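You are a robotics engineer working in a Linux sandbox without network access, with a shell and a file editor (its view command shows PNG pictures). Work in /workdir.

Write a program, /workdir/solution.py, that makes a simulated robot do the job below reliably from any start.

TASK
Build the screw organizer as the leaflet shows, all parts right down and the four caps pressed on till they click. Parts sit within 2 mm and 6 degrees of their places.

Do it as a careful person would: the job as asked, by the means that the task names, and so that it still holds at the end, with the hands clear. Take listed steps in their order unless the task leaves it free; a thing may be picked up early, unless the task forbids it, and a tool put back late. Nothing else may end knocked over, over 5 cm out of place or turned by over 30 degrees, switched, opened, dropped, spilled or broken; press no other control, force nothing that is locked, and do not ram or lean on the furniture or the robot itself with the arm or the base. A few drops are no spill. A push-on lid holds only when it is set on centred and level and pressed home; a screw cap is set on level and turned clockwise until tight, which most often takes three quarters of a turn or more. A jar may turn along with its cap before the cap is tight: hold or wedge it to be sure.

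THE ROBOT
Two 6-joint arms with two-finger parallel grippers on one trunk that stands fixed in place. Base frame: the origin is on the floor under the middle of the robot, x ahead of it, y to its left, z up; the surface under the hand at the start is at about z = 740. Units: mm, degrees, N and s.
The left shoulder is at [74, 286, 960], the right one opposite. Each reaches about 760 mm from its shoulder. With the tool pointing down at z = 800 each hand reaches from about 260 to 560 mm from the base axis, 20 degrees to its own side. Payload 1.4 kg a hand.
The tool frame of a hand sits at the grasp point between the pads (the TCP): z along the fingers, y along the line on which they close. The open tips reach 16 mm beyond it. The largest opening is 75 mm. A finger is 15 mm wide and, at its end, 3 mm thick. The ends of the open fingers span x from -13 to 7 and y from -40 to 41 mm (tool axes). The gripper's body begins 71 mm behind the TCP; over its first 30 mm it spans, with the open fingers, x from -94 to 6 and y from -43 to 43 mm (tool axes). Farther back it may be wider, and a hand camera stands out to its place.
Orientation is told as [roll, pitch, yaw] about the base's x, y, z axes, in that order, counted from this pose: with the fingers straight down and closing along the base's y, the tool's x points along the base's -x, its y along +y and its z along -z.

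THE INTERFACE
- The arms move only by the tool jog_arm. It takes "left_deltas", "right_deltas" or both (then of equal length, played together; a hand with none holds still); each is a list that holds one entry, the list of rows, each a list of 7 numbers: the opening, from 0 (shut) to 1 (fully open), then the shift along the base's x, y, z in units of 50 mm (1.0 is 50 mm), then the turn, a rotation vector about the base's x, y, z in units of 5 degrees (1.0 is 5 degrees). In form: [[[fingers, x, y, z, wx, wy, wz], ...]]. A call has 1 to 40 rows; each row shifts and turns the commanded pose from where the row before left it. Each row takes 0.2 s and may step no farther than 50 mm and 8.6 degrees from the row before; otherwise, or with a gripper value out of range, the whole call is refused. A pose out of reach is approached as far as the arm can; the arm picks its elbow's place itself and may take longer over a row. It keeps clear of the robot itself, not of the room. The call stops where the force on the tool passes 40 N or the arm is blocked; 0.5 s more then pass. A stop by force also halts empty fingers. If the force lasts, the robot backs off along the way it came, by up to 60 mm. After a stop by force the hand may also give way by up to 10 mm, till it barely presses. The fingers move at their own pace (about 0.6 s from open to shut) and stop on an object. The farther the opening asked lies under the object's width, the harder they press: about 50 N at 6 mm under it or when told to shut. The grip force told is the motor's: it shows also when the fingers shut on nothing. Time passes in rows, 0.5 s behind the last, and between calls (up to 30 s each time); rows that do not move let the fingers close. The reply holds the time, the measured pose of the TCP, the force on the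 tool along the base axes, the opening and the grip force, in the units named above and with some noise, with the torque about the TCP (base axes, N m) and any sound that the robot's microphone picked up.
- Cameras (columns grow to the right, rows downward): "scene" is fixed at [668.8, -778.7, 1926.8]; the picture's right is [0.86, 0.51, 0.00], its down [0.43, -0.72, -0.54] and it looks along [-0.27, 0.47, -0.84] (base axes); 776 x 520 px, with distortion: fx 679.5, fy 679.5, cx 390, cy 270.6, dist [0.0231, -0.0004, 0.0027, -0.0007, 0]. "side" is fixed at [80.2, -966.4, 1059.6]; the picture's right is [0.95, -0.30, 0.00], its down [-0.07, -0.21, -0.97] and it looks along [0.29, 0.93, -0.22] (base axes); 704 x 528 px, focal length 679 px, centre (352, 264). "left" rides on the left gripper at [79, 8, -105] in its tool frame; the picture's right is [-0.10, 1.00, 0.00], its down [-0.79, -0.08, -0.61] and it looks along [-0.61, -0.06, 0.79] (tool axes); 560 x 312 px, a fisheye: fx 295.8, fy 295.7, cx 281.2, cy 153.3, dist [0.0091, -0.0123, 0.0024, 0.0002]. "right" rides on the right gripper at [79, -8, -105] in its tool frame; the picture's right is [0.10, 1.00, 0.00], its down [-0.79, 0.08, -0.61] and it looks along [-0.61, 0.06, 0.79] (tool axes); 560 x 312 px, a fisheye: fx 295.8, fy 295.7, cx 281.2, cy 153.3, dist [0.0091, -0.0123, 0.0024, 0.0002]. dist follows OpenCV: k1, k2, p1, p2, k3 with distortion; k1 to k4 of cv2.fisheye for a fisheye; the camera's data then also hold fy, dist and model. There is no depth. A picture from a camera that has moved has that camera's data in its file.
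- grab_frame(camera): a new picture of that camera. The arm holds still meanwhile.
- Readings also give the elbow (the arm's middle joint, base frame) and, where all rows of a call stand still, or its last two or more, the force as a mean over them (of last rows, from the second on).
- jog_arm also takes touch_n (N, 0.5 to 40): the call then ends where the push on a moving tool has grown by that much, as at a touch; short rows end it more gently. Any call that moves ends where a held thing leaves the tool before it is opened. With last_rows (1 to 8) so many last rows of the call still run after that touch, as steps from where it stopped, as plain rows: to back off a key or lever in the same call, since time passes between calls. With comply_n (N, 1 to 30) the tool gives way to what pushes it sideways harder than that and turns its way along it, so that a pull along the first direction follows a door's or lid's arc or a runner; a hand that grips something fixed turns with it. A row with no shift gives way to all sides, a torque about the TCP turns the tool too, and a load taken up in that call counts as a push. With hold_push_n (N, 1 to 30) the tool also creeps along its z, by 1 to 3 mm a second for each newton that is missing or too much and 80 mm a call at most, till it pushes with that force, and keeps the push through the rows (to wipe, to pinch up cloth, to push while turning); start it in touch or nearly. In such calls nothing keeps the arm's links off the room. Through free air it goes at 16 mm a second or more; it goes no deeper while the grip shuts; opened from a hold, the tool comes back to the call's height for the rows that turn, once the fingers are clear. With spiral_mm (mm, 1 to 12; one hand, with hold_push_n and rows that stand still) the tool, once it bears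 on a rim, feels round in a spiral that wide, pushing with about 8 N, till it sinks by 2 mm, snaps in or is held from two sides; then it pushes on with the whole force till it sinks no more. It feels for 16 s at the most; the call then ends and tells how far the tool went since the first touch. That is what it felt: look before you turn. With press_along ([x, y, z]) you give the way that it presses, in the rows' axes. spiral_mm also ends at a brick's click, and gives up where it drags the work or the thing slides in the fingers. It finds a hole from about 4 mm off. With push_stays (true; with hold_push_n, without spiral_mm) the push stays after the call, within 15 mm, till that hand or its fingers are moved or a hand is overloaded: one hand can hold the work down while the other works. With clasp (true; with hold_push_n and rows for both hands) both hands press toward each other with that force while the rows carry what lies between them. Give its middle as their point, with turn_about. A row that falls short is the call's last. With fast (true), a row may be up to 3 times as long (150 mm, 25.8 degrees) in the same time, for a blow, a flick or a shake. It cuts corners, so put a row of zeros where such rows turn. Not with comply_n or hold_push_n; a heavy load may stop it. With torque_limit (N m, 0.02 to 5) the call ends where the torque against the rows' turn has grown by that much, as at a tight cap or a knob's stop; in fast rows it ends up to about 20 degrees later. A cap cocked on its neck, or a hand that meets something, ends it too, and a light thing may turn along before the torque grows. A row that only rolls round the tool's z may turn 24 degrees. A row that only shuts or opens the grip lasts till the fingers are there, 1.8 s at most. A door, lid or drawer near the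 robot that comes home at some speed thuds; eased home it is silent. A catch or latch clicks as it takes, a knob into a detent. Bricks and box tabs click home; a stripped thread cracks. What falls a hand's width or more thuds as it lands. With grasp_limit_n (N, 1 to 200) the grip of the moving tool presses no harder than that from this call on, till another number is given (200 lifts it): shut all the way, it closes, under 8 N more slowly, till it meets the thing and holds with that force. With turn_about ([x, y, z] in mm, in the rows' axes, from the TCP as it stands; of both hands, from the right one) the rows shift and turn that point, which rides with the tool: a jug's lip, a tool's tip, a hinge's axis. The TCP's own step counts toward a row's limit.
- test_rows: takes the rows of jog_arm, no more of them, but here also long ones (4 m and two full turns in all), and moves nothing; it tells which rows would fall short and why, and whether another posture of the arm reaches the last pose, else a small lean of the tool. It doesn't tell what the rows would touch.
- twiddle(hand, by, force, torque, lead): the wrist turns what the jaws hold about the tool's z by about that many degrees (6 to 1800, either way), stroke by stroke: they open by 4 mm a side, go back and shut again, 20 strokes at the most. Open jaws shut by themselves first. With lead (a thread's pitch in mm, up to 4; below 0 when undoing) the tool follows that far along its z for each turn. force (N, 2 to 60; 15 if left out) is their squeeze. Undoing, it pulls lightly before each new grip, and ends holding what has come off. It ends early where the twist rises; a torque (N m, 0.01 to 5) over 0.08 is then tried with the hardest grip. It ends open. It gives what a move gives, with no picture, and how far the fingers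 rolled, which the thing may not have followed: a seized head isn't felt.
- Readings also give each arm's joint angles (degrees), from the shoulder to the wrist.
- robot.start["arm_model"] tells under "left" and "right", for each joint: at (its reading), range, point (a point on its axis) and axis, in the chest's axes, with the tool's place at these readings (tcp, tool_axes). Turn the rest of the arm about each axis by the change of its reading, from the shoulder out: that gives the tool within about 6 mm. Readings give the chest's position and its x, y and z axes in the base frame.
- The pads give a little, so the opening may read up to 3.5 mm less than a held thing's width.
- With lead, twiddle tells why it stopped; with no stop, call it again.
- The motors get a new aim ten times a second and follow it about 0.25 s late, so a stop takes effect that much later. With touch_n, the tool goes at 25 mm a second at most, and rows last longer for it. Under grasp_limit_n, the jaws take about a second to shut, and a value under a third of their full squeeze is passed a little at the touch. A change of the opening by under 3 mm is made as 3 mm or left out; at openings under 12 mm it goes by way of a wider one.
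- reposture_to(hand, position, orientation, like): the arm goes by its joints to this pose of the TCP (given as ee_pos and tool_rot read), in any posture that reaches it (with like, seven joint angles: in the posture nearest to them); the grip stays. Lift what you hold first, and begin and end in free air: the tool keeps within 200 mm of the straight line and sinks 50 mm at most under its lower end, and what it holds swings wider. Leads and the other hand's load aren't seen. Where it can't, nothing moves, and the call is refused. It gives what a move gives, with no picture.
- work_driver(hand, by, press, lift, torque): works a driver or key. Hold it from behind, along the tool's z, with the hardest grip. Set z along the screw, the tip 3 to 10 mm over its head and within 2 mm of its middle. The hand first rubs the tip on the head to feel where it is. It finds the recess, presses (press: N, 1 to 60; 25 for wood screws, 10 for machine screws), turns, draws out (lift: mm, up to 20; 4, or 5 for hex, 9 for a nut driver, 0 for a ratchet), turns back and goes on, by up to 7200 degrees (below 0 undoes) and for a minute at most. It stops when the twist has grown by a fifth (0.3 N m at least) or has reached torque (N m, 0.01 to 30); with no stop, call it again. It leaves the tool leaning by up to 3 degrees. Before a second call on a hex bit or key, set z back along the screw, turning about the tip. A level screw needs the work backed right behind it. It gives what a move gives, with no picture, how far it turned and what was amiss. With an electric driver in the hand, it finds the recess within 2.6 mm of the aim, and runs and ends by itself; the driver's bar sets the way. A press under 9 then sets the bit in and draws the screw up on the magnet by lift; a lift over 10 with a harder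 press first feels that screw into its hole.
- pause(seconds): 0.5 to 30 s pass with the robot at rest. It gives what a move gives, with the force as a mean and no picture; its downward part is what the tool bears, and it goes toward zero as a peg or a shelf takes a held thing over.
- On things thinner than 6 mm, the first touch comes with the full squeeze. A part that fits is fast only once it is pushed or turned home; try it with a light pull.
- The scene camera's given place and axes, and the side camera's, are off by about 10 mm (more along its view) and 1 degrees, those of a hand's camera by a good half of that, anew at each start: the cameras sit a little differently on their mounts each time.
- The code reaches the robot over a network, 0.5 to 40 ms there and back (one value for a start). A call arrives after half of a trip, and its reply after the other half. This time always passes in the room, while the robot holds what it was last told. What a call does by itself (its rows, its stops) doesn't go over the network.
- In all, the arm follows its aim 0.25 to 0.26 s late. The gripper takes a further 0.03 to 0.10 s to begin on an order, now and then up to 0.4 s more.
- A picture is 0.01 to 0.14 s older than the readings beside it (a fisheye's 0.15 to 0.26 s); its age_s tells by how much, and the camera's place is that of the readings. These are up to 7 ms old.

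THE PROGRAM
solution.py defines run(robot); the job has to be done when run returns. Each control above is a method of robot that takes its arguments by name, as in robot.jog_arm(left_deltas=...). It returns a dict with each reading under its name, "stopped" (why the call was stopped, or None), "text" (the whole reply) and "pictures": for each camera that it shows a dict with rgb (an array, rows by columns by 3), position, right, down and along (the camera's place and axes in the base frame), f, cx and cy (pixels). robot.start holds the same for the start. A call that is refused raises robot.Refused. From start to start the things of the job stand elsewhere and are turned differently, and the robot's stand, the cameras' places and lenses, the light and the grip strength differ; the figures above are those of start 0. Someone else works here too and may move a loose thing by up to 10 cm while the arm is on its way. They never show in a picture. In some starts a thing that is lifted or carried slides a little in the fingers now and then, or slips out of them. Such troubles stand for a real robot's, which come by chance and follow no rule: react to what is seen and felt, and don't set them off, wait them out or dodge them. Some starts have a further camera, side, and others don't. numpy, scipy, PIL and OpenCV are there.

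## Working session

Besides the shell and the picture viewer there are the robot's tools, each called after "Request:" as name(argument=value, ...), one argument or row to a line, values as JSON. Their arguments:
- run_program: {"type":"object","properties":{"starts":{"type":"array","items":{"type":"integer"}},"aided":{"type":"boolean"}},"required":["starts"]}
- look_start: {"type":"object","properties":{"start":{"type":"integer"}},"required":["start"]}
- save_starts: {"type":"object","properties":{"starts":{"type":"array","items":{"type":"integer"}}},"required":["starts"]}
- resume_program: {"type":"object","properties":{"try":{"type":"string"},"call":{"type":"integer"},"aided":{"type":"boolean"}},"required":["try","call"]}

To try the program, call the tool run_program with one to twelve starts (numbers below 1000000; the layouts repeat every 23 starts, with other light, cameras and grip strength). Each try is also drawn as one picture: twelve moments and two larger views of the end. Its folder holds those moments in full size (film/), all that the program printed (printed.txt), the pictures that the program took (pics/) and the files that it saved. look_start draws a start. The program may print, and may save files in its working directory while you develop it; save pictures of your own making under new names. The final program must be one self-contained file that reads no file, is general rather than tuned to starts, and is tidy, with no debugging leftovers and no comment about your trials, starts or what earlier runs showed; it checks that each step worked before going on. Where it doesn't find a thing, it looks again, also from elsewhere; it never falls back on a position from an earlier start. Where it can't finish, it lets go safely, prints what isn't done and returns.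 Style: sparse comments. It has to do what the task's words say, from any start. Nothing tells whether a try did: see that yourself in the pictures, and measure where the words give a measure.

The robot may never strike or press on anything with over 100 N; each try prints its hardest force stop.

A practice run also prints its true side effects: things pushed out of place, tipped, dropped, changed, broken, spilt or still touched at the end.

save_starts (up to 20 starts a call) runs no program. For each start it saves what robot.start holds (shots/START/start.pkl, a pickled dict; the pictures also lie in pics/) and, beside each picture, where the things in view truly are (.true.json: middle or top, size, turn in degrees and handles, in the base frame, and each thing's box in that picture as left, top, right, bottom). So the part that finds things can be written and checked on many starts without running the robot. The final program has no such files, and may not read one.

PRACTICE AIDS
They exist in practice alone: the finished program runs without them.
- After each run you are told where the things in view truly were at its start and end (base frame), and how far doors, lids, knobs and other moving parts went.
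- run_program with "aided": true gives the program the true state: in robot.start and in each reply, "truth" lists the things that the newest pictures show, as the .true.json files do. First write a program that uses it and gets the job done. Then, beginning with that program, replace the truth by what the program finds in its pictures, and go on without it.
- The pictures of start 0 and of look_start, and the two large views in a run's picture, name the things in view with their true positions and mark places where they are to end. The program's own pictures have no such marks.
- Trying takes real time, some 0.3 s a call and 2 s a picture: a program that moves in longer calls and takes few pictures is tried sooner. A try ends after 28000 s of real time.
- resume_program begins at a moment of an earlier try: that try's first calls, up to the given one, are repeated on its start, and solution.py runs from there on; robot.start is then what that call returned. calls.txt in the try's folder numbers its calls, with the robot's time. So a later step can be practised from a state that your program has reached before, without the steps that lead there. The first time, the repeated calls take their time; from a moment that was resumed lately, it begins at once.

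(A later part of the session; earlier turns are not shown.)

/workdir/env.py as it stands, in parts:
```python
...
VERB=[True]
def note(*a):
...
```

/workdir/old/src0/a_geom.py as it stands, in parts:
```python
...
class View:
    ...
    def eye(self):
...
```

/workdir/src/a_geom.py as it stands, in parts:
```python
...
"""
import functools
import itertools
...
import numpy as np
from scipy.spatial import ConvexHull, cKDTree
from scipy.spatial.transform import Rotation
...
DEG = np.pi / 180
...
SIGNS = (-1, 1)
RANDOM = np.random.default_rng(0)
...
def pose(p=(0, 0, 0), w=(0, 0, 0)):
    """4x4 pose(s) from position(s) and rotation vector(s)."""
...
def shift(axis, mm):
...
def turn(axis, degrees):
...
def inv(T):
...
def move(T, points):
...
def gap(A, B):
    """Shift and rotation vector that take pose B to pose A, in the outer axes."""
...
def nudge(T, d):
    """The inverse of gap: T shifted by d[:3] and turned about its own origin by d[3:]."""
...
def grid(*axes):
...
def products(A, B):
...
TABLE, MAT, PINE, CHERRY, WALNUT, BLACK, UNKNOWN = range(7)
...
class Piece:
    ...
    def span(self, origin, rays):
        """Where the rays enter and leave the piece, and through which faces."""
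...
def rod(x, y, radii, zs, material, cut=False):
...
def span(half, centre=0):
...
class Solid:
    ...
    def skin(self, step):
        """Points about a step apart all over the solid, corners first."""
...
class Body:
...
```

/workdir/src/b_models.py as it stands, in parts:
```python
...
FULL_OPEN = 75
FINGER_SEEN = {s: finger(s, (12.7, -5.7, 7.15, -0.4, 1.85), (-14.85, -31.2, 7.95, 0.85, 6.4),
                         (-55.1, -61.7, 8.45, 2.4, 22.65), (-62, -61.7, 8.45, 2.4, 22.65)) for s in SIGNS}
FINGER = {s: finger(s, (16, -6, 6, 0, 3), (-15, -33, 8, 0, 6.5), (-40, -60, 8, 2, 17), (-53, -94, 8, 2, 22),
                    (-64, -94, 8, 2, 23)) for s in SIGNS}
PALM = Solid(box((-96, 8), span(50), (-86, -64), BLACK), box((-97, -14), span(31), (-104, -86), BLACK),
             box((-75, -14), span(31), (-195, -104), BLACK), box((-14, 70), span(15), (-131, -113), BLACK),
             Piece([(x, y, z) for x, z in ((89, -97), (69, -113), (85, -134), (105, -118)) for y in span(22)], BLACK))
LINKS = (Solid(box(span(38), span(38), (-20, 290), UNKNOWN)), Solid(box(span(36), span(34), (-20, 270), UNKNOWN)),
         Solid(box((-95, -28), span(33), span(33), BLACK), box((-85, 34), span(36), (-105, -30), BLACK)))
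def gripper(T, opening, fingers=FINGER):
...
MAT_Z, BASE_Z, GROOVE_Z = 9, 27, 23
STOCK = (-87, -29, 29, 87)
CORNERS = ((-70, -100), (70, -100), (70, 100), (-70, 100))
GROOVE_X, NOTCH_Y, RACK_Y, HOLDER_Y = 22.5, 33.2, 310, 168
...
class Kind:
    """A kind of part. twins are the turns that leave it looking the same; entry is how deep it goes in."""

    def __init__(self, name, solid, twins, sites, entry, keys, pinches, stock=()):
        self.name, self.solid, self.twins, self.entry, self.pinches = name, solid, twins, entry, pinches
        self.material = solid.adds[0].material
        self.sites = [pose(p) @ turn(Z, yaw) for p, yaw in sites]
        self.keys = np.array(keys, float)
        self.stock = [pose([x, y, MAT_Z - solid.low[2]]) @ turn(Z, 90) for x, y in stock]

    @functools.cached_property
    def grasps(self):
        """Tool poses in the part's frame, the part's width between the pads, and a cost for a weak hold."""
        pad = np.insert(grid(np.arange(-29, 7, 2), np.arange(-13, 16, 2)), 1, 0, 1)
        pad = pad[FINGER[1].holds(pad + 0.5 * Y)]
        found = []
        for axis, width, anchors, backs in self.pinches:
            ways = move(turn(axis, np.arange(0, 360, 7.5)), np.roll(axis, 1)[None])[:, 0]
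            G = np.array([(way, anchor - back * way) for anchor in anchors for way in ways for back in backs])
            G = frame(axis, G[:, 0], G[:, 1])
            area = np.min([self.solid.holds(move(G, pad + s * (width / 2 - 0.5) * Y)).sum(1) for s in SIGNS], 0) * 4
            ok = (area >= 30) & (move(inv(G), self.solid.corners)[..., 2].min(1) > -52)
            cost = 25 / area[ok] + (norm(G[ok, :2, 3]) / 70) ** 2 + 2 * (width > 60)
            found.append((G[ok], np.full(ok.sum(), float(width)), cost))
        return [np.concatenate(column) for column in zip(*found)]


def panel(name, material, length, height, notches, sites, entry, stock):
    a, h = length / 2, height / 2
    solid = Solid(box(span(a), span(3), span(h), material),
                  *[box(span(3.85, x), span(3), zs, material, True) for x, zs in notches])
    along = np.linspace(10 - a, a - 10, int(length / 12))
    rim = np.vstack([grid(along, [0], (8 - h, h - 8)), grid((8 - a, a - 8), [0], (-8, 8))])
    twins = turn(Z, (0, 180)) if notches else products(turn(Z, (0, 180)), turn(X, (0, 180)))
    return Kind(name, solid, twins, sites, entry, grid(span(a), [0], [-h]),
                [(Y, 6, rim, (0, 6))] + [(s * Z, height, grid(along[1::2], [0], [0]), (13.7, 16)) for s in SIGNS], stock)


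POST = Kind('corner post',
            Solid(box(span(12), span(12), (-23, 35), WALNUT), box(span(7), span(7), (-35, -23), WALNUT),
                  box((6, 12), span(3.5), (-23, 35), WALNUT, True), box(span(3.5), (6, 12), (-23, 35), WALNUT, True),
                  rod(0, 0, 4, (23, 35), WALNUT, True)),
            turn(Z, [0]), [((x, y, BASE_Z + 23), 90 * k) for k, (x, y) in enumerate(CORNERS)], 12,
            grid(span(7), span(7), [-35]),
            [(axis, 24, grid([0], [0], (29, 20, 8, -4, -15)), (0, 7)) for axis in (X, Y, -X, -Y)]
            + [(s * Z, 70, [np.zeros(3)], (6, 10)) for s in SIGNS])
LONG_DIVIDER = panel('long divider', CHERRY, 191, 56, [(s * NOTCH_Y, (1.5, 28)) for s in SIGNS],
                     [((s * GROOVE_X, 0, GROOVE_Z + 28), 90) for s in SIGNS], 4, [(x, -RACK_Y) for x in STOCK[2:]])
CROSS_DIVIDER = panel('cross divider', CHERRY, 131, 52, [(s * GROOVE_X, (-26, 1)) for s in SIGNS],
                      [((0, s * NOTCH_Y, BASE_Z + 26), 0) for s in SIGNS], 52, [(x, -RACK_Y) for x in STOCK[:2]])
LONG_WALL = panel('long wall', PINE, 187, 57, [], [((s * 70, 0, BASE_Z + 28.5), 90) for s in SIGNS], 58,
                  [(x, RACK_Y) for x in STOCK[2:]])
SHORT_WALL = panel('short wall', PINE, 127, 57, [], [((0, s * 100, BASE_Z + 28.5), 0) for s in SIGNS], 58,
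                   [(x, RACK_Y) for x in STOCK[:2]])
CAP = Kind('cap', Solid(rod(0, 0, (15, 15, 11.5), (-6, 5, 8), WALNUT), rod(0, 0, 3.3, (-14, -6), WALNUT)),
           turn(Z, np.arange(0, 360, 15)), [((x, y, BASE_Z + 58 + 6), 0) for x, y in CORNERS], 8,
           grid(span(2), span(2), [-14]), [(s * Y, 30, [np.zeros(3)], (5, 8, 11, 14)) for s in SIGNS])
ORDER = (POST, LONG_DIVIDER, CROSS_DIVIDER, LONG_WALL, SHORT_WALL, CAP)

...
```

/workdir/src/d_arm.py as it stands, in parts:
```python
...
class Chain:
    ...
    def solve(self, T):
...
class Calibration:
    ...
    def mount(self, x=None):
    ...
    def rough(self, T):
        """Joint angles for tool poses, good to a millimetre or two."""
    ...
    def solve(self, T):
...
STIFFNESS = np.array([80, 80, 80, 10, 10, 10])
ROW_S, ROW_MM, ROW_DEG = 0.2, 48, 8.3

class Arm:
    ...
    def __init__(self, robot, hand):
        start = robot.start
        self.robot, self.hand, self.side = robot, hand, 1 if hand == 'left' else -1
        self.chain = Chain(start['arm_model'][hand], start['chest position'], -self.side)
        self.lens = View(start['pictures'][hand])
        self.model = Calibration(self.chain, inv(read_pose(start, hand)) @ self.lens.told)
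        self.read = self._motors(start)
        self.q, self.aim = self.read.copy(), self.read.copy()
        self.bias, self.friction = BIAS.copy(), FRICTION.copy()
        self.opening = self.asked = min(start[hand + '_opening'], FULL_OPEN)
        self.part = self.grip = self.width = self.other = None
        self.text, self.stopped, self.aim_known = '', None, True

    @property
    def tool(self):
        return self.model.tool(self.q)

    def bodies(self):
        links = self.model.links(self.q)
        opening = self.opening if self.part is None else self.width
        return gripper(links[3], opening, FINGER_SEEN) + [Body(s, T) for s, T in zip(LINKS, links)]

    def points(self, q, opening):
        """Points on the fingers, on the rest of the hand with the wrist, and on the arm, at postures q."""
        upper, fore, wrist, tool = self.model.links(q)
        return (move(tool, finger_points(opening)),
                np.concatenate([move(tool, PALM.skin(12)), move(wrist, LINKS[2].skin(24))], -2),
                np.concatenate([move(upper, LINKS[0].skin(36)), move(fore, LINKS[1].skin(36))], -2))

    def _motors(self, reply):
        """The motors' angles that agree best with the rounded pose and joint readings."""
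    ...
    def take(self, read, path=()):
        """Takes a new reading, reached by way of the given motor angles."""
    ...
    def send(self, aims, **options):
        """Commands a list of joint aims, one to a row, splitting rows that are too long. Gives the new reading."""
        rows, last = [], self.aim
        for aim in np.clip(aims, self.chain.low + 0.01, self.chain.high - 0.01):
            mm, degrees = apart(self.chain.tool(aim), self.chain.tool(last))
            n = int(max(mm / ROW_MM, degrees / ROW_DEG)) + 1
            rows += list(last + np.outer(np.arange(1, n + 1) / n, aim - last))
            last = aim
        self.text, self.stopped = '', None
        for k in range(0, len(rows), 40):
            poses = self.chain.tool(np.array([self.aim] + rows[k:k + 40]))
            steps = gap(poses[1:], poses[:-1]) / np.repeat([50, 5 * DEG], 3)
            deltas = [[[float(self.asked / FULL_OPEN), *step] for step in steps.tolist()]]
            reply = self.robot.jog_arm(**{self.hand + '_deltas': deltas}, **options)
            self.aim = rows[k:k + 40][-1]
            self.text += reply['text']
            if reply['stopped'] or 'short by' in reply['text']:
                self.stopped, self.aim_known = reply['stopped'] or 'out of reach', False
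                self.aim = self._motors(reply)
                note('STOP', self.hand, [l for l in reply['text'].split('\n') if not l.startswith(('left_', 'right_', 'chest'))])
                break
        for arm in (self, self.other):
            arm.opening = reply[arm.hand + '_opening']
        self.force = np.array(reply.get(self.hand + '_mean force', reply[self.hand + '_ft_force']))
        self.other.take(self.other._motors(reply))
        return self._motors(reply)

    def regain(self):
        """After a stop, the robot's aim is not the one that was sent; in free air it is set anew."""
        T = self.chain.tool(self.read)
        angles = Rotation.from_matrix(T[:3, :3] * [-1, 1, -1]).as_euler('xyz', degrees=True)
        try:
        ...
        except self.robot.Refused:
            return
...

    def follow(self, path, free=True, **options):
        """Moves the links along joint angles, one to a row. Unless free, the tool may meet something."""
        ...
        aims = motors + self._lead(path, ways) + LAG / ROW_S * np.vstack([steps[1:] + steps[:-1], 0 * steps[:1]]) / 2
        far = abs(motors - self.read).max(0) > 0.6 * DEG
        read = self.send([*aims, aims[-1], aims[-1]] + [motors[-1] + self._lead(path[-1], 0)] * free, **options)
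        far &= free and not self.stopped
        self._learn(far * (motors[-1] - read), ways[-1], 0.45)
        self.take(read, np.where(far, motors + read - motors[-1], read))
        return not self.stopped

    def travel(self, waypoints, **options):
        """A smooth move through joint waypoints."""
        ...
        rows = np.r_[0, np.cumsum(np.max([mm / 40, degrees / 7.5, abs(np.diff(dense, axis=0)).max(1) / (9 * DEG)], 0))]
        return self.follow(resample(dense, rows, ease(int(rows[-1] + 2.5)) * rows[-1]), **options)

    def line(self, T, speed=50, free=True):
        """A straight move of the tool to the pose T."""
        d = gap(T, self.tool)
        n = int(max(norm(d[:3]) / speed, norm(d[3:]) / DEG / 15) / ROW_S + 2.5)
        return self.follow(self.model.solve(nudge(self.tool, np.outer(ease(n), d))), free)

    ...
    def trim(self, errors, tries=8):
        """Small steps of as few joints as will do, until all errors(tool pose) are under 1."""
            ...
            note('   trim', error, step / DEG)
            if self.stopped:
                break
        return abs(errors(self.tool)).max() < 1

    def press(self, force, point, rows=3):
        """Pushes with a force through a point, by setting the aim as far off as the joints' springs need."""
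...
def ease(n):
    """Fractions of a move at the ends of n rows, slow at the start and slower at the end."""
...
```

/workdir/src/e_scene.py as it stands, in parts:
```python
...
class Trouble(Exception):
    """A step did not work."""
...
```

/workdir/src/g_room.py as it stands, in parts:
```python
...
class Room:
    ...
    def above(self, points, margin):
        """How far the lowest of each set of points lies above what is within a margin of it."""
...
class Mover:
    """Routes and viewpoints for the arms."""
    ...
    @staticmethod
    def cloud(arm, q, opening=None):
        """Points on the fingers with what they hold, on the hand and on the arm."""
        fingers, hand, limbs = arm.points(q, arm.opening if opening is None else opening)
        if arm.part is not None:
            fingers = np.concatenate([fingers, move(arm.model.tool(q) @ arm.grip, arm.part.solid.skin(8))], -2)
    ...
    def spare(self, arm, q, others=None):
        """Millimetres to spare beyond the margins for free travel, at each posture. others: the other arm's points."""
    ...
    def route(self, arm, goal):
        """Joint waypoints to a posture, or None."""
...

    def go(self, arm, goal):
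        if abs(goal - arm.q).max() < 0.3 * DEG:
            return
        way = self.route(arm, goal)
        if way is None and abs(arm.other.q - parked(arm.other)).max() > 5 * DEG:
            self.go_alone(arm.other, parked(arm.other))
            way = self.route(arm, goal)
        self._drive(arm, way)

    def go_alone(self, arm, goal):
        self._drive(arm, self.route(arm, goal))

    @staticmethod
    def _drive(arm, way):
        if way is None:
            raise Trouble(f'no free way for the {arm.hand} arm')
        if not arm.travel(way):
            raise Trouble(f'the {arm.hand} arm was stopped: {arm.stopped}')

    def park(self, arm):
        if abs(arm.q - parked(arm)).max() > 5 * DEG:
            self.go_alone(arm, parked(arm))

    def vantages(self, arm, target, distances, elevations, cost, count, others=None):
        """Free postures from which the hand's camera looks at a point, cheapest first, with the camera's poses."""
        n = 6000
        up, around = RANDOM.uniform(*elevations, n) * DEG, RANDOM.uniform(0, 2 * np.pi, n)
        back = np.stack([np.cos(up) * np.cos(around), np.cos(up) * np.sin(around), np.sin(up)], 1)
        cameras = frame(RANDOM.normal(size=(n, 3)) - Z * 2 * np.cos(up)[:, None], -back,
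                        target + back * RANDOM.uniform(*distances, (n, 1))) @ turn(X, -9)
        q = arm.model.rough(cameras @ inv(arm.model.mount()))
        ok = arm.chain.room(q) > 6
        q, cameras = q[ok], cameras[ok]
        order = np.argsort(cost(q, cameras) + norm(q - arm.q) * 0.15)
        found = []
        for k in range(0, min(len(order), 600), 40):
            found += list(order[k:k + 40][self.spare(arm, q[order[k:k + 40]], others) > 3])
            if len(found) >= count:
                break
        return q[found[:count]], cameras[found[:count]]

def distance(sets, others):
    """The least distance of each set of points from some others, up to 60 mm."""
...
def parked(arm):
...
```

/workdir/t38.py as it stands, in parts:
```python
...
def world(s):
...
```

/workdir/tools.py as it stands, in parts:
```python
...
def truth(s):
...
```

View /workdir/start0/pics/000_scene.png

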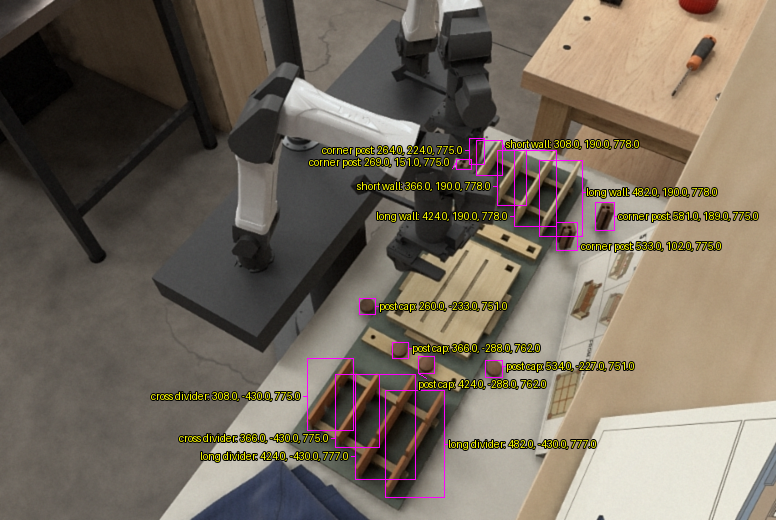

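View /workdir/start0/pics/000_side.png

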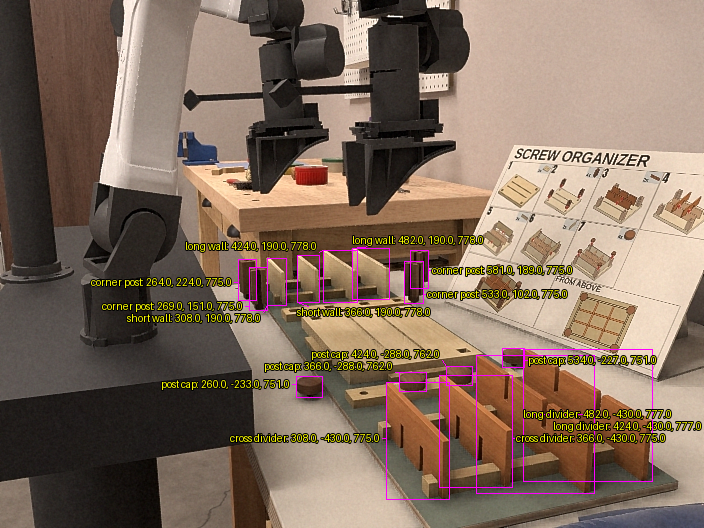

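```bash
cd /workdir; ls runs; cat dev/dyn2.py; python -c "
from tools import *
for o in truth(0): print(o)
" | cut -c1-260; nproc; free -g
```

```text
003_start6
004_start0
005_start14
005_start32
005_start9
006_start12
006_start21
006_start3
006_start9
007_start1
007_start10
007_start13
007_start15
007_start17
007_start2
007_start20
007_start21
007_start22
007_start3
007_start6
007_start7
008_start0
008_start15
008_start16
008_start19
008_start4
008_start6
009_start18
009_start19
009_start4
009_start5
010_start4
011_start4
import os
def run(robot):
    s=int(os.getcwd().split('start')[-1]); rng=np.random.default_rng(s)
    arms=[Arm(robot,h) for h in ('left','right')]
    aim=np.array([a.read for a in arms]); log=[]
    def rd(r):
        a=np.array([arm.chain.solve(read_pose(r,arm.hand)) for arm in arms])
        b=np.array([(np.delete(r[arm.hand+'_joint angles'],2)-arm.chain.zero)*arm.chain.sign*DEG for arm in arms])
        return a,b
    def send(rows,tag,extra=0):
        nonlocal aim
        rows=np.array(rows); kw={}
        for k,arm in enumerate(arms):
            P=arm.chain.tool(np.vstack([aim[k],rows[:,k]]))
            st=gap(P[1:],P[:-1])/np.repeat([50,5*DEG],3)
            kw[arm.hand+'_deltas']=[[[1.0,*x] for x in st.tolist()]]
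        r=robot.jog_arm(**kw); aim=rows[-1]; R=[rd(r)]
        if r['stopped'] or 'short' in r['text']: print('STOP',r['text'][:200])
        for _ in range(extra): R.append(rd(robot.pause(seconds=.5)))
        R=np.array(R); log.append((tag,rows,R,r['time_s'])); return R.mean(0)[1]*0+R.mean(0)[0]
    goal=np.array([arm.chain.solve(pose(p)@turn(Y,165)) for arm,p in zip(arms,([380,230,930],[520,-200,920]))])
    q=send(np.linspace(aim,goal,16)[1:],'go')
    band=np.array([arm._band(g) for arm,g in zip(arms,goal)])
    def probe(tag):
        c=aim.copy(); out=[]
        for w in (1,-1):
            q=send(list(np.linspace(aim,c+w*3*DEG,5)[1:])+[c+w*3*DEG]*3,'p'); out.append((aim-q)/DEG)
        send(np.linspace(aim,c,3)[1:],'p'); note(tag,'centre',(out[0]+out[1]).ravel()/2,'band',(out[0]-out[1]).ravel()/2)
    def cart(d):
        return np.array([arm.chain.solve(nudge(arm.chain.tool(a),d)) for arm,a in zip(arms,aim)])
    probe('start'); probe('again')
    for k in range(30): send([cart(np.repeat([.04,.04*DEG],3))],'t')
    probe('30 tiny calls'); probe('again')
    for k in range(2): send([cart(-np.repeat([.02,.02*DEG],3)*(i+1)) for i in range(30)],'t')
    probe('60 tiny rows'); probe('again')
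    for k in range(30): send([aim],'t')
    probe('still'); probe('again')
    for n in range(2):
        for k in range(20): send([goal+rng.normal(size=(2,6))*.5*DEG],'t')
        send([goal],'t'); probe('random'); probe('again')
{'name': 'corner post', 'centre': [269.0, 151.0, 775.0], 'size': [24.0, 24.0, 70.0], 'yaw': -178.0, 'tilt': 0, 'foot_top_z': [740.0, 810.0], 'box': [456, 159, 471, 169]}
{'name': 'corner post', 'centre': [264.0, 224.0, 775.0], 'size': [24.0, 24.0, 70.0], 'yaw': 8.0, 'tilt': 0, 'foot_top_z': [740.0, 810.0], 'box': [469, 138, 484, 164]}
{'name': 'corner post', 'centre': [533.0, 102.0, 775.0], 'size': [24.0, 24.0, 70.0], 'yaw': -143.0, 'tilt': 0, 'foot_top_z': [740.0, 810.0], 'box': [556, 222, 577, 250]}
{'name': 'corner post', 'centre': [581.0, 189.0, 775.0], 'size': [24.0, 24.0, 70.0], 'yaw': -156.0, 'tilt': 0, 'foot_top_z': [740.0, 810.0], 'box': [595, 202, 614, 230]}
{'name': 'long wall', 'centre': [482.0, 190.0, 778.0], 'size': [187.0, 6.0, 57.0], 'yaw': -90.0, 'tilt': 0, 'foot_top_z': [749.0, 806.0], 'box': [539, 160, 582, 236]}
{'name': 'long wall', 'centre': [424.0, 190.0, 778.0], 'size': [187.0, 6.0, 57.0], 'yaw': -90.0, 'tilt': 0, 'foot_top_z': [749.0, 806.0], 'box': [514, 150, 556, 226]}
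{'name': 'short wall', 'centre': [366.0, 190.0, 778.0], 'size': [127.0, 6.0, 57.0], 'yaw': -90.0, 'tilt': 0, 'foot_top_z': [749.0, 806.0], 'box': [497, 150, 526, 205]}
{'name': 'short wall', 'centre': [308.0, 190.0, 778.0], 'size': [127.0, 6.0, 57.0], 'yaw': -90.0, 'tilt': 0, 'foot_top_z': [749.0, 806.0], 'box': [476, 140, 502, 175]}
{'name': 'long divider', 'centre': [424.0, -430.0, 777.0], 'size': [191.0, 6.0, 56.0], 'yaw': -90.0, 'tilt': 0, 'foot_top_z': [749.0, 805.0], 'box': [355, 374, 415, 479]}
{'name': 'cross divider', 'centre': [308.0, -430.0, 775.0], 'size': [131.0, 6.0, 52.0], 'yaw': -90.0, 'tilt': 0, 'foot_top_z': [749.0, 801.0], 'box': [307, 358, 353, 430]}
{'name': 'long divider', 'centre': [482.0, -430.0, 777.0], 'size': [191.0, 6.0, 56.0], 'yaw': -90.0, 'tilt': 0, 'foot_top_z': [749.0, 805.0], 'box': [385, 390, 444, 497]}
{'name': 'cross divider', 'centre': [366.0, -430.0, 775.0], 'size': [131.0, 6.0, 52.0], 'yaw': -90.0, 'tilt': 0, 'foot_top_z': [749.0, 801.0], 'box': [335, 374, 379, 447]}
{'name': 'post cap', 'centre': [260.0, -233.0, 751.0], 'size': [30.0, 30.0, 22.0], 'yaw': -48.0, 'tilt': 0, 'foot_top_z': [740.0, 762.0], 'box': [359, 298, 375, 314]}
{'name': 'post cap', 'centre': [366.0, -288.0, 762.0], 'size': [30.0, 30.0, 22.0], 'yaw': -90.0, 'tilt': 0, 'foot_top_z': [751.0, 773.0], 'box': [392, 342, 408, 358]}
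{'name': 'post cap', 'centre': [424.0, -288.0, 762.0], 'size': [30.0, 30.0, 22.0], 'yaw': -90.0, 'tilt': 0, 'foot_top_z': [751.0, 773.0], 'box': [418, 356, 434, 373]}
{'name': 'post cap', 'centre': [534.0, -227.0, 751.0], 'size': [30.0, 30.0, 22.0], 'yaw': 121.0, 'tilt': 0, 'foot_top_z': [740.0, 762.0], 'box': [485, 360, 502, 377]}
2
               total        used        free      shared  buff/cache   available
Mem:               3           0           3           0           0           3
Swap:              0           0           0
```

```bash
cd /workdir; python - <<'E'
import re
def sub(f,a,b,n=1):
    s=open(f).read(); assert a in s,(f,a); open(f,'w').write(s.replace(a,b) if n==0 else s.replace(a,b,n))
# ---- models: gates and mates
f='src/b_models.py'
sub(f,'''    """A kind of part. twins are the turns that leave it looking the same; entry is how deep it goes in."""

    def __init__(self, name, solid, twins, sites, entry, keys, pinches, stock=()):
        self.name, self.solid, self.twins, self.entry, self.pinches = name, solid, twins, entry, pinches
''','''    """A kind of part; twins are the turns that leave it looking the same.

    On its way into a site it passes rims at the given heights, where its keys must be in line with its mate.
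    """

    def __init__(self, name, solid, twins, sites, pinches, stock, mate, rims, keys):
        self.name, self.solid, self.twins, self.pinches, self.mate, self.rims = name, solid, twins, pinches, mate, rims
''')
sub(f,'''def panel(name, material, length, height, notches, sites, entry, stock):''','''def panel(name, material, length, height, notches, sites, stock, mate, rims, key=None):''')
sub(f,'''    return Kind(name, solid, twins, sites, entry, grid(span(a), [0], [-h]),
                [(Y, 6, rim, (0, 6))] + [(s * Z, height, grid(along[1::2], [0], [0]), (13.7, 16)) for s in SIGNS], stock)
''','''    pinches = [(Y, 6, rim, (0, 6))] + [(s * Z, height, grid(along[1::2], [0], [0]), (13.7, 16)) for s in SIGNS]
    return Kind(name, solid, twins, sites, pinches, stock, mate, rims, grid(span(key or a), [0], [-h]))
''')
s=open(f).read()
a=s.index("            turn(Z, [0]), [((x, y, BASE_Z + 23)"); b=s.index("ORDER = (POST")
s=s[:a]+'''            turn(Z, [0]), [((x, y, BASE_Z + 23), 90 * k) for k, (x, y) in enumerate(CORNERS)],
            [(axis, 24, grid([0], [0], (29, 20, 8, -4, -15)), (0, 7)) for axis in (X, Y, -X, -Y)]
            + [(s * Z, 70, [np.zeros(3)], (6, 10)) for s in SIGNS], [], None, [12], grid(span(7), span(7), [-35]))
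LONG_DIVIDER = panel('long divider', CHERRY, 191, 56, [(s * NOTCH_Y, (1.5, 28)) for s in SIGNS],
                     [((s * GROOVE_X, 0, GROOVE_Z + 28), 90) for s in SIGNS], [(x, -RACK_Y) for x in STOCK[2:]], None, [4])
CROSS_DIVIDER = panel('cross divider', CHERRY, 131, 52, [(s * GROOVE_X, (-26, 1)) for s in SIGNS],
                      [((0, s * NOTCH_Y, BASE_Z + 26), 0) for s in SIGNS], [(x, -RACK_Y) for x in STOCK[:2]],
                      LONG_DIVIDER, [52, 25.5], GROOVE_X)
LONG_WALL = panel('long wall', PINE, 187, 57, [], [((s * 70, 0, BASE_Z + 28.5), 90) for s in SIGNS],
                  [(x, RACK_Y) for x in STOCK[2:]], POST, [58, 58])
SHORT_WALL = panel('short wall', PINE, 127, 57, [], [((0, s * 100, BASE_Z + 28.5), 0) for s in SIGNS],
                   [(x, RACK_Y) for x in STOCK[:2]], POST, [58, 58])
CAP = Kind('cap', Solid(rod(0, 0, (15, 15, 11.5), (-6, 5, 8), WALNUT), rod(0, 0, 3.3, (-14, -6), WALNUT)),
           turn(Z, np.arange(0, 360, 15)), [((x, y, BASE_Z + 58 + 6), 0) for x, y in CORNERS],
           [(s * Y, 30, [np.zeros(3)], (5, 8, 11, 14)) for s in SIGNS], [], POST, [8], [(0, 0, -14)])
'''+s[b:]
open(f,'w').write(s)

# ---- mover
f='src/g_room.py'
s=open(f).read()
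a=s.index("    def go(self, arm, goal):"); b=s.index("    def vantages(")
s=s[:a]+'''    def go(self, arm, goal):
        """Travels to a posture; the other arm makes way if it has to."""
        self.make_way(arm, goal[None])
        if not self.try_go(arm, goal):
            self.park(arm.other)
            if not self.try_go(arm, goal):
                raise Trouble(f'no free way for the {arm.hand} arm')

    def try_go(self, arm, goal):
        if abs(goal - arm.q).max() < 0.3 * DEG:
            return True
        way = self.route(arm, goal)
        if way is not None:
            arm.travel(way)
        return way is not None

    def park(self, arm):
        if abs(arm.q - parked(arm)).max() > 5 * DEG and not self.try_go(arm, parked(arm)):
            raise Trouble(f'no free way back for the {arm.hand} arm')

    def make_way(self, arm, q):
        """Parks the other arm if it is too near to some postures."""
        if distance(np.concatenate(self.cloud(arm, q), 1), np.vstack(self.cloud(arm.other, arm.other.q))).min() < 32:
            self.park(arm.other)

    def clear(self, arm, T, way, least=15):
        """The nearest tool pose along a way from T from which the arm may travel freely."""
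        poses = shift(way, np.arange(least, least + 100, 5)) @ T
        q = arm.model.rough(poses)
        count = max(np.cumprod(arm.chain.room(q) > 1).sum(), 1)
        return poses[np.minimum(self.spare(arm, q[:count], np.full((1, 3), 1e4)), 2).argmax()]

    def come(self, arm, T, way, least=15):
        """Travels to where a straight move to the tool pose T can begin."""
        start = self.clear(arm, T, way, least)
        self.make_way(arm, arm.model.rough(nudge(T, np.outer(np.linspace(0, 1, 5), gap(start, T)))))
        self.go(arm, arm.model.solve(start))

    def leave(self, arm, way, least=15):
        arm.line(self.clear(arm, arm.tool, way, least), 60)

'''+s[b:]
s=s.replace('''        fingers, hand, limbs = arm.points(q, arm.opening if opening is None else opening)
''','''        fingers, hand, limbs = arm.points(q, arm.gape)
''').replace("def cloud(arm, q, opening=None):","def cloud(arm, q):")
open(f,'w').write(s)

# ---- arm
f='src/d_arm.py'
sub(f,'''    def bodies(self):
        links = self.model.links(self.q)
        opening = self.opening if self.part is None else self.width
        return gripper(links[3], opening, FINGER_SEEN) + [Body(s, T) for s, T in zip(LINKS, links)]
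''','''    @property
    def gape(self):
        return max(self.opening, self.asked)

    def bodies(self, q=None):
        links = self.model.links(self.q if q is None else q)
        return gripper(links[3], self.opening, FINGER_SEEN) + [Body(s, T) for s, T in zip(LINKS, links)]
''')
sub(f,'''        self.text, self.stopped = '', None
        for k in range(0, len(rows), 40):''','''        self.sounds = ''
        for k in range(0, len(rows), 40):''')
s=open(f).read()
a=s.index("            self.text += reply['text']"); b=s.index("    def regain(self):")
s=s[:a]+'''            self.sounds += reply['text']
            for arm in (self, self.other):
                arm.opening = reply[arm.hand + '_opening']
            self.other.take(self.other._motors(reply))
            self.force = np.array(reply.get(self.hand + '_mean force', reply[self.hand + '_ft_force']))
            extra = [l for l in reply['text'].split('\\n') if not l.startswith(('left_', 'right_', 'chest', 'time_s'))]
            if extra: note('TEXT', self.hand, extra)
            if reply['stopped'] or 'short by' in reply['text']:
                self.aim, self.aim_known = self._motors(reply), False
                self.take(self.aim, [self.aim])
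                raise Trouble(f'the {self.hand} arm was stopped: {reply["stopped"] or "out of reach"}')
        return self._motors(reply)

'''+s[b:]
s=s.replace("self.text, self.stopped, self.aim_known = '', None, True","self.sounds, self.aim_known = '', True")
s=s.replace('''        far = abs(motors - self.read).max(0) > 0.6 * DEG
''','''        far = (abs(motors - self.read).max(0) > 0.6 * DEG) & free
''').replace('''        far &= free and not self.stopped
''','').replace('''        return not self.stopped
''','').replace("        return self.follow(resample","        self.follow(resample").replace("        return self.follow(self.model.solve","        self.follow(self.model.solve")
s=s.replace('''            if self.stopped:
                break
''','')
s=s.replace('''    def press(self, force, point, rows=3):''','''    def reach(self, T, speed=50):
        """A straight move that ends within about a millimetre and a degree."""
        self.line(T, speed)
        self.trim(lambda tool: gap(tool, T) / np.repeat([0.9, DEG], 3), 4)

    def dip(self, angle, free):
        """Lowers or raises the tool by the shoulder alone, while friction holds all other joints still."""
        self.follow(self.q + np.outer(ease(5), angle * SHOULDER_JOINT), free)

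    def press(self, force, point, rows=3):''')
s=s.replace("ROW_S, ROW_MM, ROW_DEG =","SHOULDER_JOINT = np.eye(6)[1]\nROW_S, ROW_MM, ROW_DEG =")
open(f,'w').write(s)
E
cat > src/h_plan.py <<'E'


# ---------------------------------------------------------------- choosing grasps

NEVER = 1000.0
SPREAD = 16
HANDOVER_COST, BACK_OFF = 7, 50

Hold = collections.namedtuple('Hold', 'arm G width')


def opened(width):
    return np.minimum(width + SPREAD, FULL_OPEN)


def leaned(kind, T, degrees):
    """A standing panel's pose, leaning over its lower edge."""
    foot = shift(Z, kind.solid.low[2] * np.sign(T[2, 2]))
    return T @ foot @ turn(X, degrees) @ inv(foot)


class Reach:
    """What each grasp costs one arm with the part resting at T, if the hand comes from above and leaves by lift.

    A standing panel may lean a little where the arm does not get there otherwise.
    """

    def __init__(self, arm, kind, T, room, lift, slack, G, widths):
        standing = bool(kind.stock) and abs(T[2, 2]) > 0.9
        leans = slack * np.array([0, -0.5, 0.5, -1, 1] if standing else [0])
        poses = np.concatenate([leaned(kind, T, lean) @ kind.twins for lean in leans])
        costs = self._costs(arm, products(poses, G), np.tile(opened(widths), len(poses)), room, lift)
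        costs = costs.reshape(len(poses), -1) + np.repeat(abs(leans) * 0.8, len(kind.twins))[:, None]
        best = costs.argmin(0)
        self.cost, self.poses = costs.min(0), poses[best]
        self.leans, self.twins = leans[best // len(kind.twins)], kind.twins[best % len(kind.twins)]

    @staticmethod
    def _costs(arm, tools, openings, room, lift):
        cost = np.full(len(tools), NEVER)
        i = np.flatnonzero((abs(tools[:, 2, 1]) < 0.42) & (tools[:, 2, 2] < 0.05) & (tools[:, 2, 3] > 5))
        if not len(i):
            return cost
        q, raised = arm.model.rough(tools[i]), arm.model.rough(shift(Z, lift) @ tools[i])
        free = np.minimum(arm.chain.room(q), arm.chain.room(raised))
        usable = np.flatnonzero((free > 3) & (abs(q - raised).max(1) < 60 * DEG))
        for k in (usable[n:n + 300] for n in range(0, len(usable), 300)):
            fingers, hand, limbs = arm.points(q[k], openings[i[k]])
            tight, loose = room.above(fingers, 2), room.above(fingers, 5)
            body = np.min([room.above(hand, 5), room.above(limbs, 18) - 10], 0)
            price = (8 / free[k] + 1.5 * np.exp(-np.maximum(tight, 0) / 2) + 0.6 * np.exp(-np.maximum(loose, 0) / 3)
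                     + 2 * np.exp(-np.maximum(body, 0) / 5) + np.exp(-np.maximum(room.above(hand, 18), 0) / 10)
                     + 0.8 * (1 + tools[i[k], 2, 2]) + 12 * tools[i[k], 2, 1] ** 2)
            cost[i[k]] = np.where((tight > 0.5) & (body > 3), price, NEVER)
        return cost


def hand_points(width, step):
    """Points on a hand whose fingers are anywhere between holding a width and letting it go."""
    return np.vstack([FINGER[s].skin(step) + s * w / 2 * Y for s in SIGNS for w in (width, opened(width))]
                     + [PALM.skin(3 * step)])


def room_for_both(A, B, a_widths, b_widths):
    """Millimetres between two hands that hold one part by the grasps A and B, as either comes and goes."""
    gaps, between = np.full(len(A), 12.0), inv(A) @ B
    for a, b in set(zip(a_widths, b_widths)):
        tree, i = cKDTree(hand_points(a, 2.5)), np.flatnonzero((a_widths == a) & (b_widths == b))
        for step, own, other in [(16, 0, 0), (5, 0, 0)] + [(7, *pair) for d in (12, 28) for pair in ((0, d), (d, 0))]:
            i = i[gaps[i] > 2]
            points = move(shift(Z, own) @ between[i] @ shift(Z, -other), hand_points(b, step))
            gaps[i] = np.minimum(gaps[i], tree.query(points, distance_upper_bound=12)[0].min(1, initial=12))
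    return gaps


class Planner:
    """Which part goes to which site, by which hands and grasps."""

    def __init__(self, scene, mover):
        self.scene, self.mover = scene, mover

    def picks(self, part, *gone):
        room = self.mover.room(part, *gone)
        return {arm: Reach(arm, part.kind, part.T, room, 20, 7, *part.kind.grasps[:2]) for arm in self.scene.arms}

    def place(self, arm, kind, site, room, *grasps):
        return Reach(arm, kind, site, room, kind.rims[0] + 8, 4, *(grasps or kind.grasps[:2]))

    def places(self, kind, site, *gone):
        room = self.mover.room(*gone)
        return {arm: self.place(arm, kind, site, room) for arm in self.scene.arms}

    @staticmethod
    def _estimate(kind, picks, places):
        weak = kind.grasps[2]
        direct = min((picks[arm].cost + places[arm].cost + weak).min() for arm in picks)
        relayed = min((picks[a].cost + weak).min() + (places[b].cost + weak).min() + HANDOVER_COST * (1 + (a is b))
                      for a in picks for b in places)
        return min(direct, relayed, 100)

    def jobs(self, kind, parts, sites):
        """Pairs of part and site, the one to do first at the front."""
        now = [self.picks(part) for part in parts]
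        later = [picks if min(reach.cost.min() for reach in picks.values()) < 6 else self.picks(part, *parts)
                 for part, picks in zip(parts, now)]
        places = [self.places(kind, site, *parts) for site in sites]
        cost, waiting = (np.array([[self._estimate(kind, a, b) for b in places] for a in picks]) for picks in (later, now))
        cost += 0.2 * RANDOM.random(cost.shape)
        pairs = sorted(zip(*linear_sum_assignment(cost)),
                       key=lambda p: waiting[p] - cost[p] + 3 * parts[p[0]].fails - np.sign(sites[p[1]][0, 3]))
        note('costs', kind.name, cost.round(1).tolist(), pairs)
        return [(parts[i], sites[j]) for i, j in pairs]

    def holds(self, part, site):
        """The holds by which a part gets to a site, one after the other, with its pose for the first and its cost."""
        kind, places = part.kind, self.places(part.kind, site, part)
        G, widths, weak = kind.grasps
        options = []
        for arm in self.scene.arms:
            if arm.part is part:
                start = inv(arm.grip)[None], np.array([arm.width]), np.zeros(1), part.T[None]
                direct = self.place(arm, kind, site, self.mover.room(part), *start[:2]).cost - 5
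            elif part.held:
                continue
            else:
                reach = self.picks(part)[arm]
                start = G, widths, reach.cost + weak + 0.5 * part.fails * RANDOM.random(len(G)), reach.poses
                direct = start[2] + places[arm].cost
            k = direct.argmin()
            options.append((direct[k], [Hold(arm, start[0][k], start[1][k])], start[3][k]))
            for arms in ([arm, arm.other], [arm, arm.other, arm]):
                least = start[2].min() + (places[arms[-1]].cost + weak).min() + HANDOVER_COST * (len(arms) - 1)
                if least < min(min(option[0] for option in options), NEVER / 2):
                    options += self._relay(kind, arms, start, places[arms[-1]].cost)
        cost, holds, T = min(options, key=lambda option: option[0])
        if cost > NEVER / 2:
            raise Trouble(f'no grasp takes the {kind.name} to its place')
        note('holds', kind.name, '%.1f' % cost, [(h.arm.hand, h.G[:3, 3].round().tolist(), h.G[:3, 2].round(2).tolist()) for h in holds])
        return holds, T

    def _relay(self, kind, arms, start, end_costs, n=2500):
        def draw(G, widths, costs):
            odds = np.exp(-(costs - costs.min()) / 1.5)
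            k = RANDOM.choice(len(G), n, p=odds / odds.sum())
            return k, G[k], widths[k], costs[k]

        G, widths, weak = kind.grasps
        first, *stages = [draw(*start[:3])] + [draw(G, widths, weak)] * (len(arms) - 2) + [draw(G, widths, weak + end_costs)]
        grasps = [first[1]] + [kind.twins[RANDOM.integers(len(kind.twins), size=n)] @ stage[1] for stage in stages]
        _, _, widths, costs = zip(first, *stages)
        cost = sum(costs) + HANDOVER_COST * len(stages)
        for k in range(len(stages)):
            i = np.flatnonzero(cost < NEVER)
            gaps = room_for_both(grasps[k][i], grasps[k + 1][i], widths[k][i], widths[k + 1][i])
            cost[i] += np.where(gaps > 3, 8 / gaps.clip(1), NEVER)
        for i in np.argsort(cost)[:40]:
            holds = [Hold(arm, G[i], width[i]) for arm, G, width in zip(arms, grasps, widths)]
            if cost[i] < NEVER and all(self.meetings(kind, *pair, 1) for pair in zip(holds, holds[1:])):
                return [(cost[i], holds, start[3][first[0][i]])]
        return []

    def meetings(self, kind, giver, taker, count, n=4000):
        """Poses in the air in which one hand can pass a part to the other, the best first."""
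        spots = move(inv(self.scene.kit), RANDOM.uniform((300, -130, 870), (500, 130, 1080), (n, 3)))
        T = pose(spots, Rotation.from_quat(RANDOM.normal(size=(n, 4))).as_rotvec())
        ends = [(hold, back) for back in (0, BACK_OFF) for hold in (giver, taker)]
        for hold, back in ends:
            T = T[hold.arm.chain.room(hold.arm.model.rough(T @ hold.G @ shift(Z, -back))) > 5]
            if not len(T):
                return []
        q = [hold.arm.model.rough(T @ hold.G @ shift(Z, -back)) for hold, back in ends]
        free = np.min([hold.arm.chain.room(angles) for (hold, _), angles in zip(ends, q)], 0)
        cost = 15 / free + T[:, 2, 3] / 150 + sum((T @ hold.G @ hold.arm.model.mount())[:, 2, 2] for hold in (giver, taker))
        found, room = [], self.mover.room()
        for k in np.argsort(cost)[:40]:
            clouds = [hold.arm.points(angles[k], opened(hold.width)) for (hold, _), angles in zip(ends, q)]
            points = np.vstack([np.vstack(cloud) for cloud in clouds] + [move(T[k], kind.solid.skin(8))])
            if (room.above(points, 18) > 20 and move(self.scene.kit, np.vstack([c[1] for c in clouds]))[:, 0].min() > 135
                    and min(distance(clouds[a][2][None], np.vstack(clouds[1 - a]))[0] for a in (0, 1)) > 35
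                    and distance(clouds[0][1][None], clouds[1][1])[0] > 20):
                found.append(T[k])
                if len(found) == count:
                    break
        return found
E
sed -i 's/^import functools$/import collections\nimport functools/; s/^from scipy.spatial import ConvexHull, cKDTree$/from scipy.optimize import linear_sum_assignment\nfrom scipy.spatial import ConvexHull, cKDTree/' src/a_geom.py
cat > t41.py <<'E'
from t38 import *
for s in (map(int,sys.argv[1:]) if sys.argv[1:] else range(23)):
    sc=world(s); mv=Mover(sc); pl=Planner(sc,mv); t0=time.time(); VERB[0]=len(sys.argv)==2; out=''
    for kind in ORDER:
        sites=list(kind.sites); out+=' |'
        while True:
            parts=[p for p in sc.parts if p.kind is kind and p.site is None]
            if not parts: break
            part,site=pl.jobs(kind,parts,sites)[0]
            try:
                holds,T=pl.holds(part,site); out+=' '+''.join(h.arm.hand[0] for h in holds)
            except Trouble as e: out+=' X%s'%part.T[:2,3].round()
            part.T=part.site=site; sites=[x for x in sites if x is not site]
    print(s,out,'%.0fs'%(time.time()-t0),flush=True)
E
python t41.py 15
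```

```text
costs corner post [[8.4, 3.3, 1.8, 1.4], [1.9, 9.0, 3.2, 1.7], [1.2, 8.1, 1.3, 0.8], [9.6, 10.1, 9.6, 9.4]] [(np.int64(3), np.int64(1)), (np.int64(0), np.int64(2)), (np.int64(1), np.int64(0)), (np.int64(2), np.int64(3))]
holds corner post 10.7 [('right', [0.0, -6.0, -8.0], [0.0, 0.79, 0.61]), ('left', [0.0, 6.0, 33.0], [0.0, -0.79, -0.61])]
costs corner post [[8.5, 1.9, 1.3], [1.8, 3.2, 1.6], [1.2, 1.4, 0.8]] [(np.int64(0), np.int64(1)), (np.int64(2), np.int64(2)), (np.int64(1), np.int64(0))]
holds corner post 1.8 [('left', [5.0, 0.0, 25.0], [-0.71, 0.0, -0.71])]
costs corner post [[2.0, 1.8], [1.1, 0.8]] [(np.int64(0), np.int64(0)), (np.int64(1), np.int64(1))]
holds corner post 1.8 [('left', [-4.0, 0.0, 26.0], [0.61, 0.0, -0.79])]
costs corner post [[0.7]] [(np.int64(0), np.int64(0))]
holds corner post 0.6 [('left', [-1.0, 0.0, 15.0], [0.13, 0.0, -0.99])]
costs long divider [[1.4, 2.0], [4.6, 5.4]] [(np.int64(0), np.int64(1)), (np.int64(1), np.int64(0))]
holds long divider 1.9 [('right', [-24.0, 0.0, 20.0], [0.5, 0.0, -0.87])]
costs long divider [[4.5]] [(np.int64(0), np.int64(0))]
holds long divider 4.4 [('right', [-88.0, 0.0, -2.0], [0.0, 0.0, -1.0])]
costs cross divider [[1.9, 2.4], [1.8, 2.2]] [(np.int64(0), np.int64(0)), (np.int64(1), np.int64(1))]
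holds cross divider 1.8 [('right', [-56.0, 0.0, 18.0], [0.26, 0.0, -0.97])]
costs cross divider [[2.3]] [(np.int64(0), np.int64(0))]
holds cross divider 2.2 [('right', [-56.0, 0.0, 18.0], [0.38, 0.0, -0.92])]
costs long wall [[1.2, 5.8], [4.4, 9.2]] [(np.int64(0), np.int64(1)), (np.int64(1), np.int64(0))]
holds long wall 5.8 [('left', [16.0, 0.0, -25.0], [-0.61, 0.0, 0.79])]
costs long wall [[4.4]] [(np.int64(0), np.int64(0))]
holds long wall 4.3 [('left', [0.0, 0.0, -20.0], [-0.38, 0.0, 0.92])]
costs short wall [[2.0, 1.0], [2.0, 1.0]] [(np.int64(0), np.int64(0)), (np.int64(1), np.int64(1))]
holds short wall 1.9 [('left', [6.0, 0.0, -20.0], [-0.61, 0.0, 0.79])]
costs short wall [[1.2]] [(np.int64(0), np.int64(0))]
holds short wall 1.0 [('left', [6.0, 0.0, -20.0], [-0.38, 0.0, 0.92])]
costs cap [[12.7, 13.1, 12.7, 12.6], [1.4, 1.7, 2.8, 1.6], [1.6, 1.8, 3.0, 1.8], [1.1, 1.5, 1.8, 1.5]] [(np.int64(1), np.int64(1)), (np.int64(0), np.int64(2)), (np.int64(3), np.int64(0)), (np.int64(2), np.int64(3))]
holds cap 1.5 [('right', [7.0, 0.0, 9.0], [-0.61, 0.0, -0.79])]
costs cap [[13.4, 13.4, 13.1], [1.5, 2.9, 1.8], [1.0, 1.8, 1.5]] [(np.int64(0), np.int64(1)), (np.int64(1), np.int64(2)), (np.int64(2), np.int64(0))]
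holds cap 14.6 [('right', [13.0, 0.0, -5.0], [-0.92, 0.0, 0.38]), ('left', [-0.0, -6.0, 10.0], [0.0, 0.5, -0.87])]
costs cap [[1.5, 1.8], [1.1, 1.6]] [(np.int64(1), np.int64(0)), (np.int64(0), np.int64(1))]
holds cap 1.0 [('right', [-1.0, 0.0, 11.0], [0.13, 0.0, -0.99])]
costs cap [[2.4]] [(np.int64(0), np.int64(0))]
holds cap 2.2 [('right', [-10.0, 0.0, 10.0], [0.71, 0.0, -0.71])]
15  | rl l l l | r r | r r | l l | l l | r rl r r 38s
```

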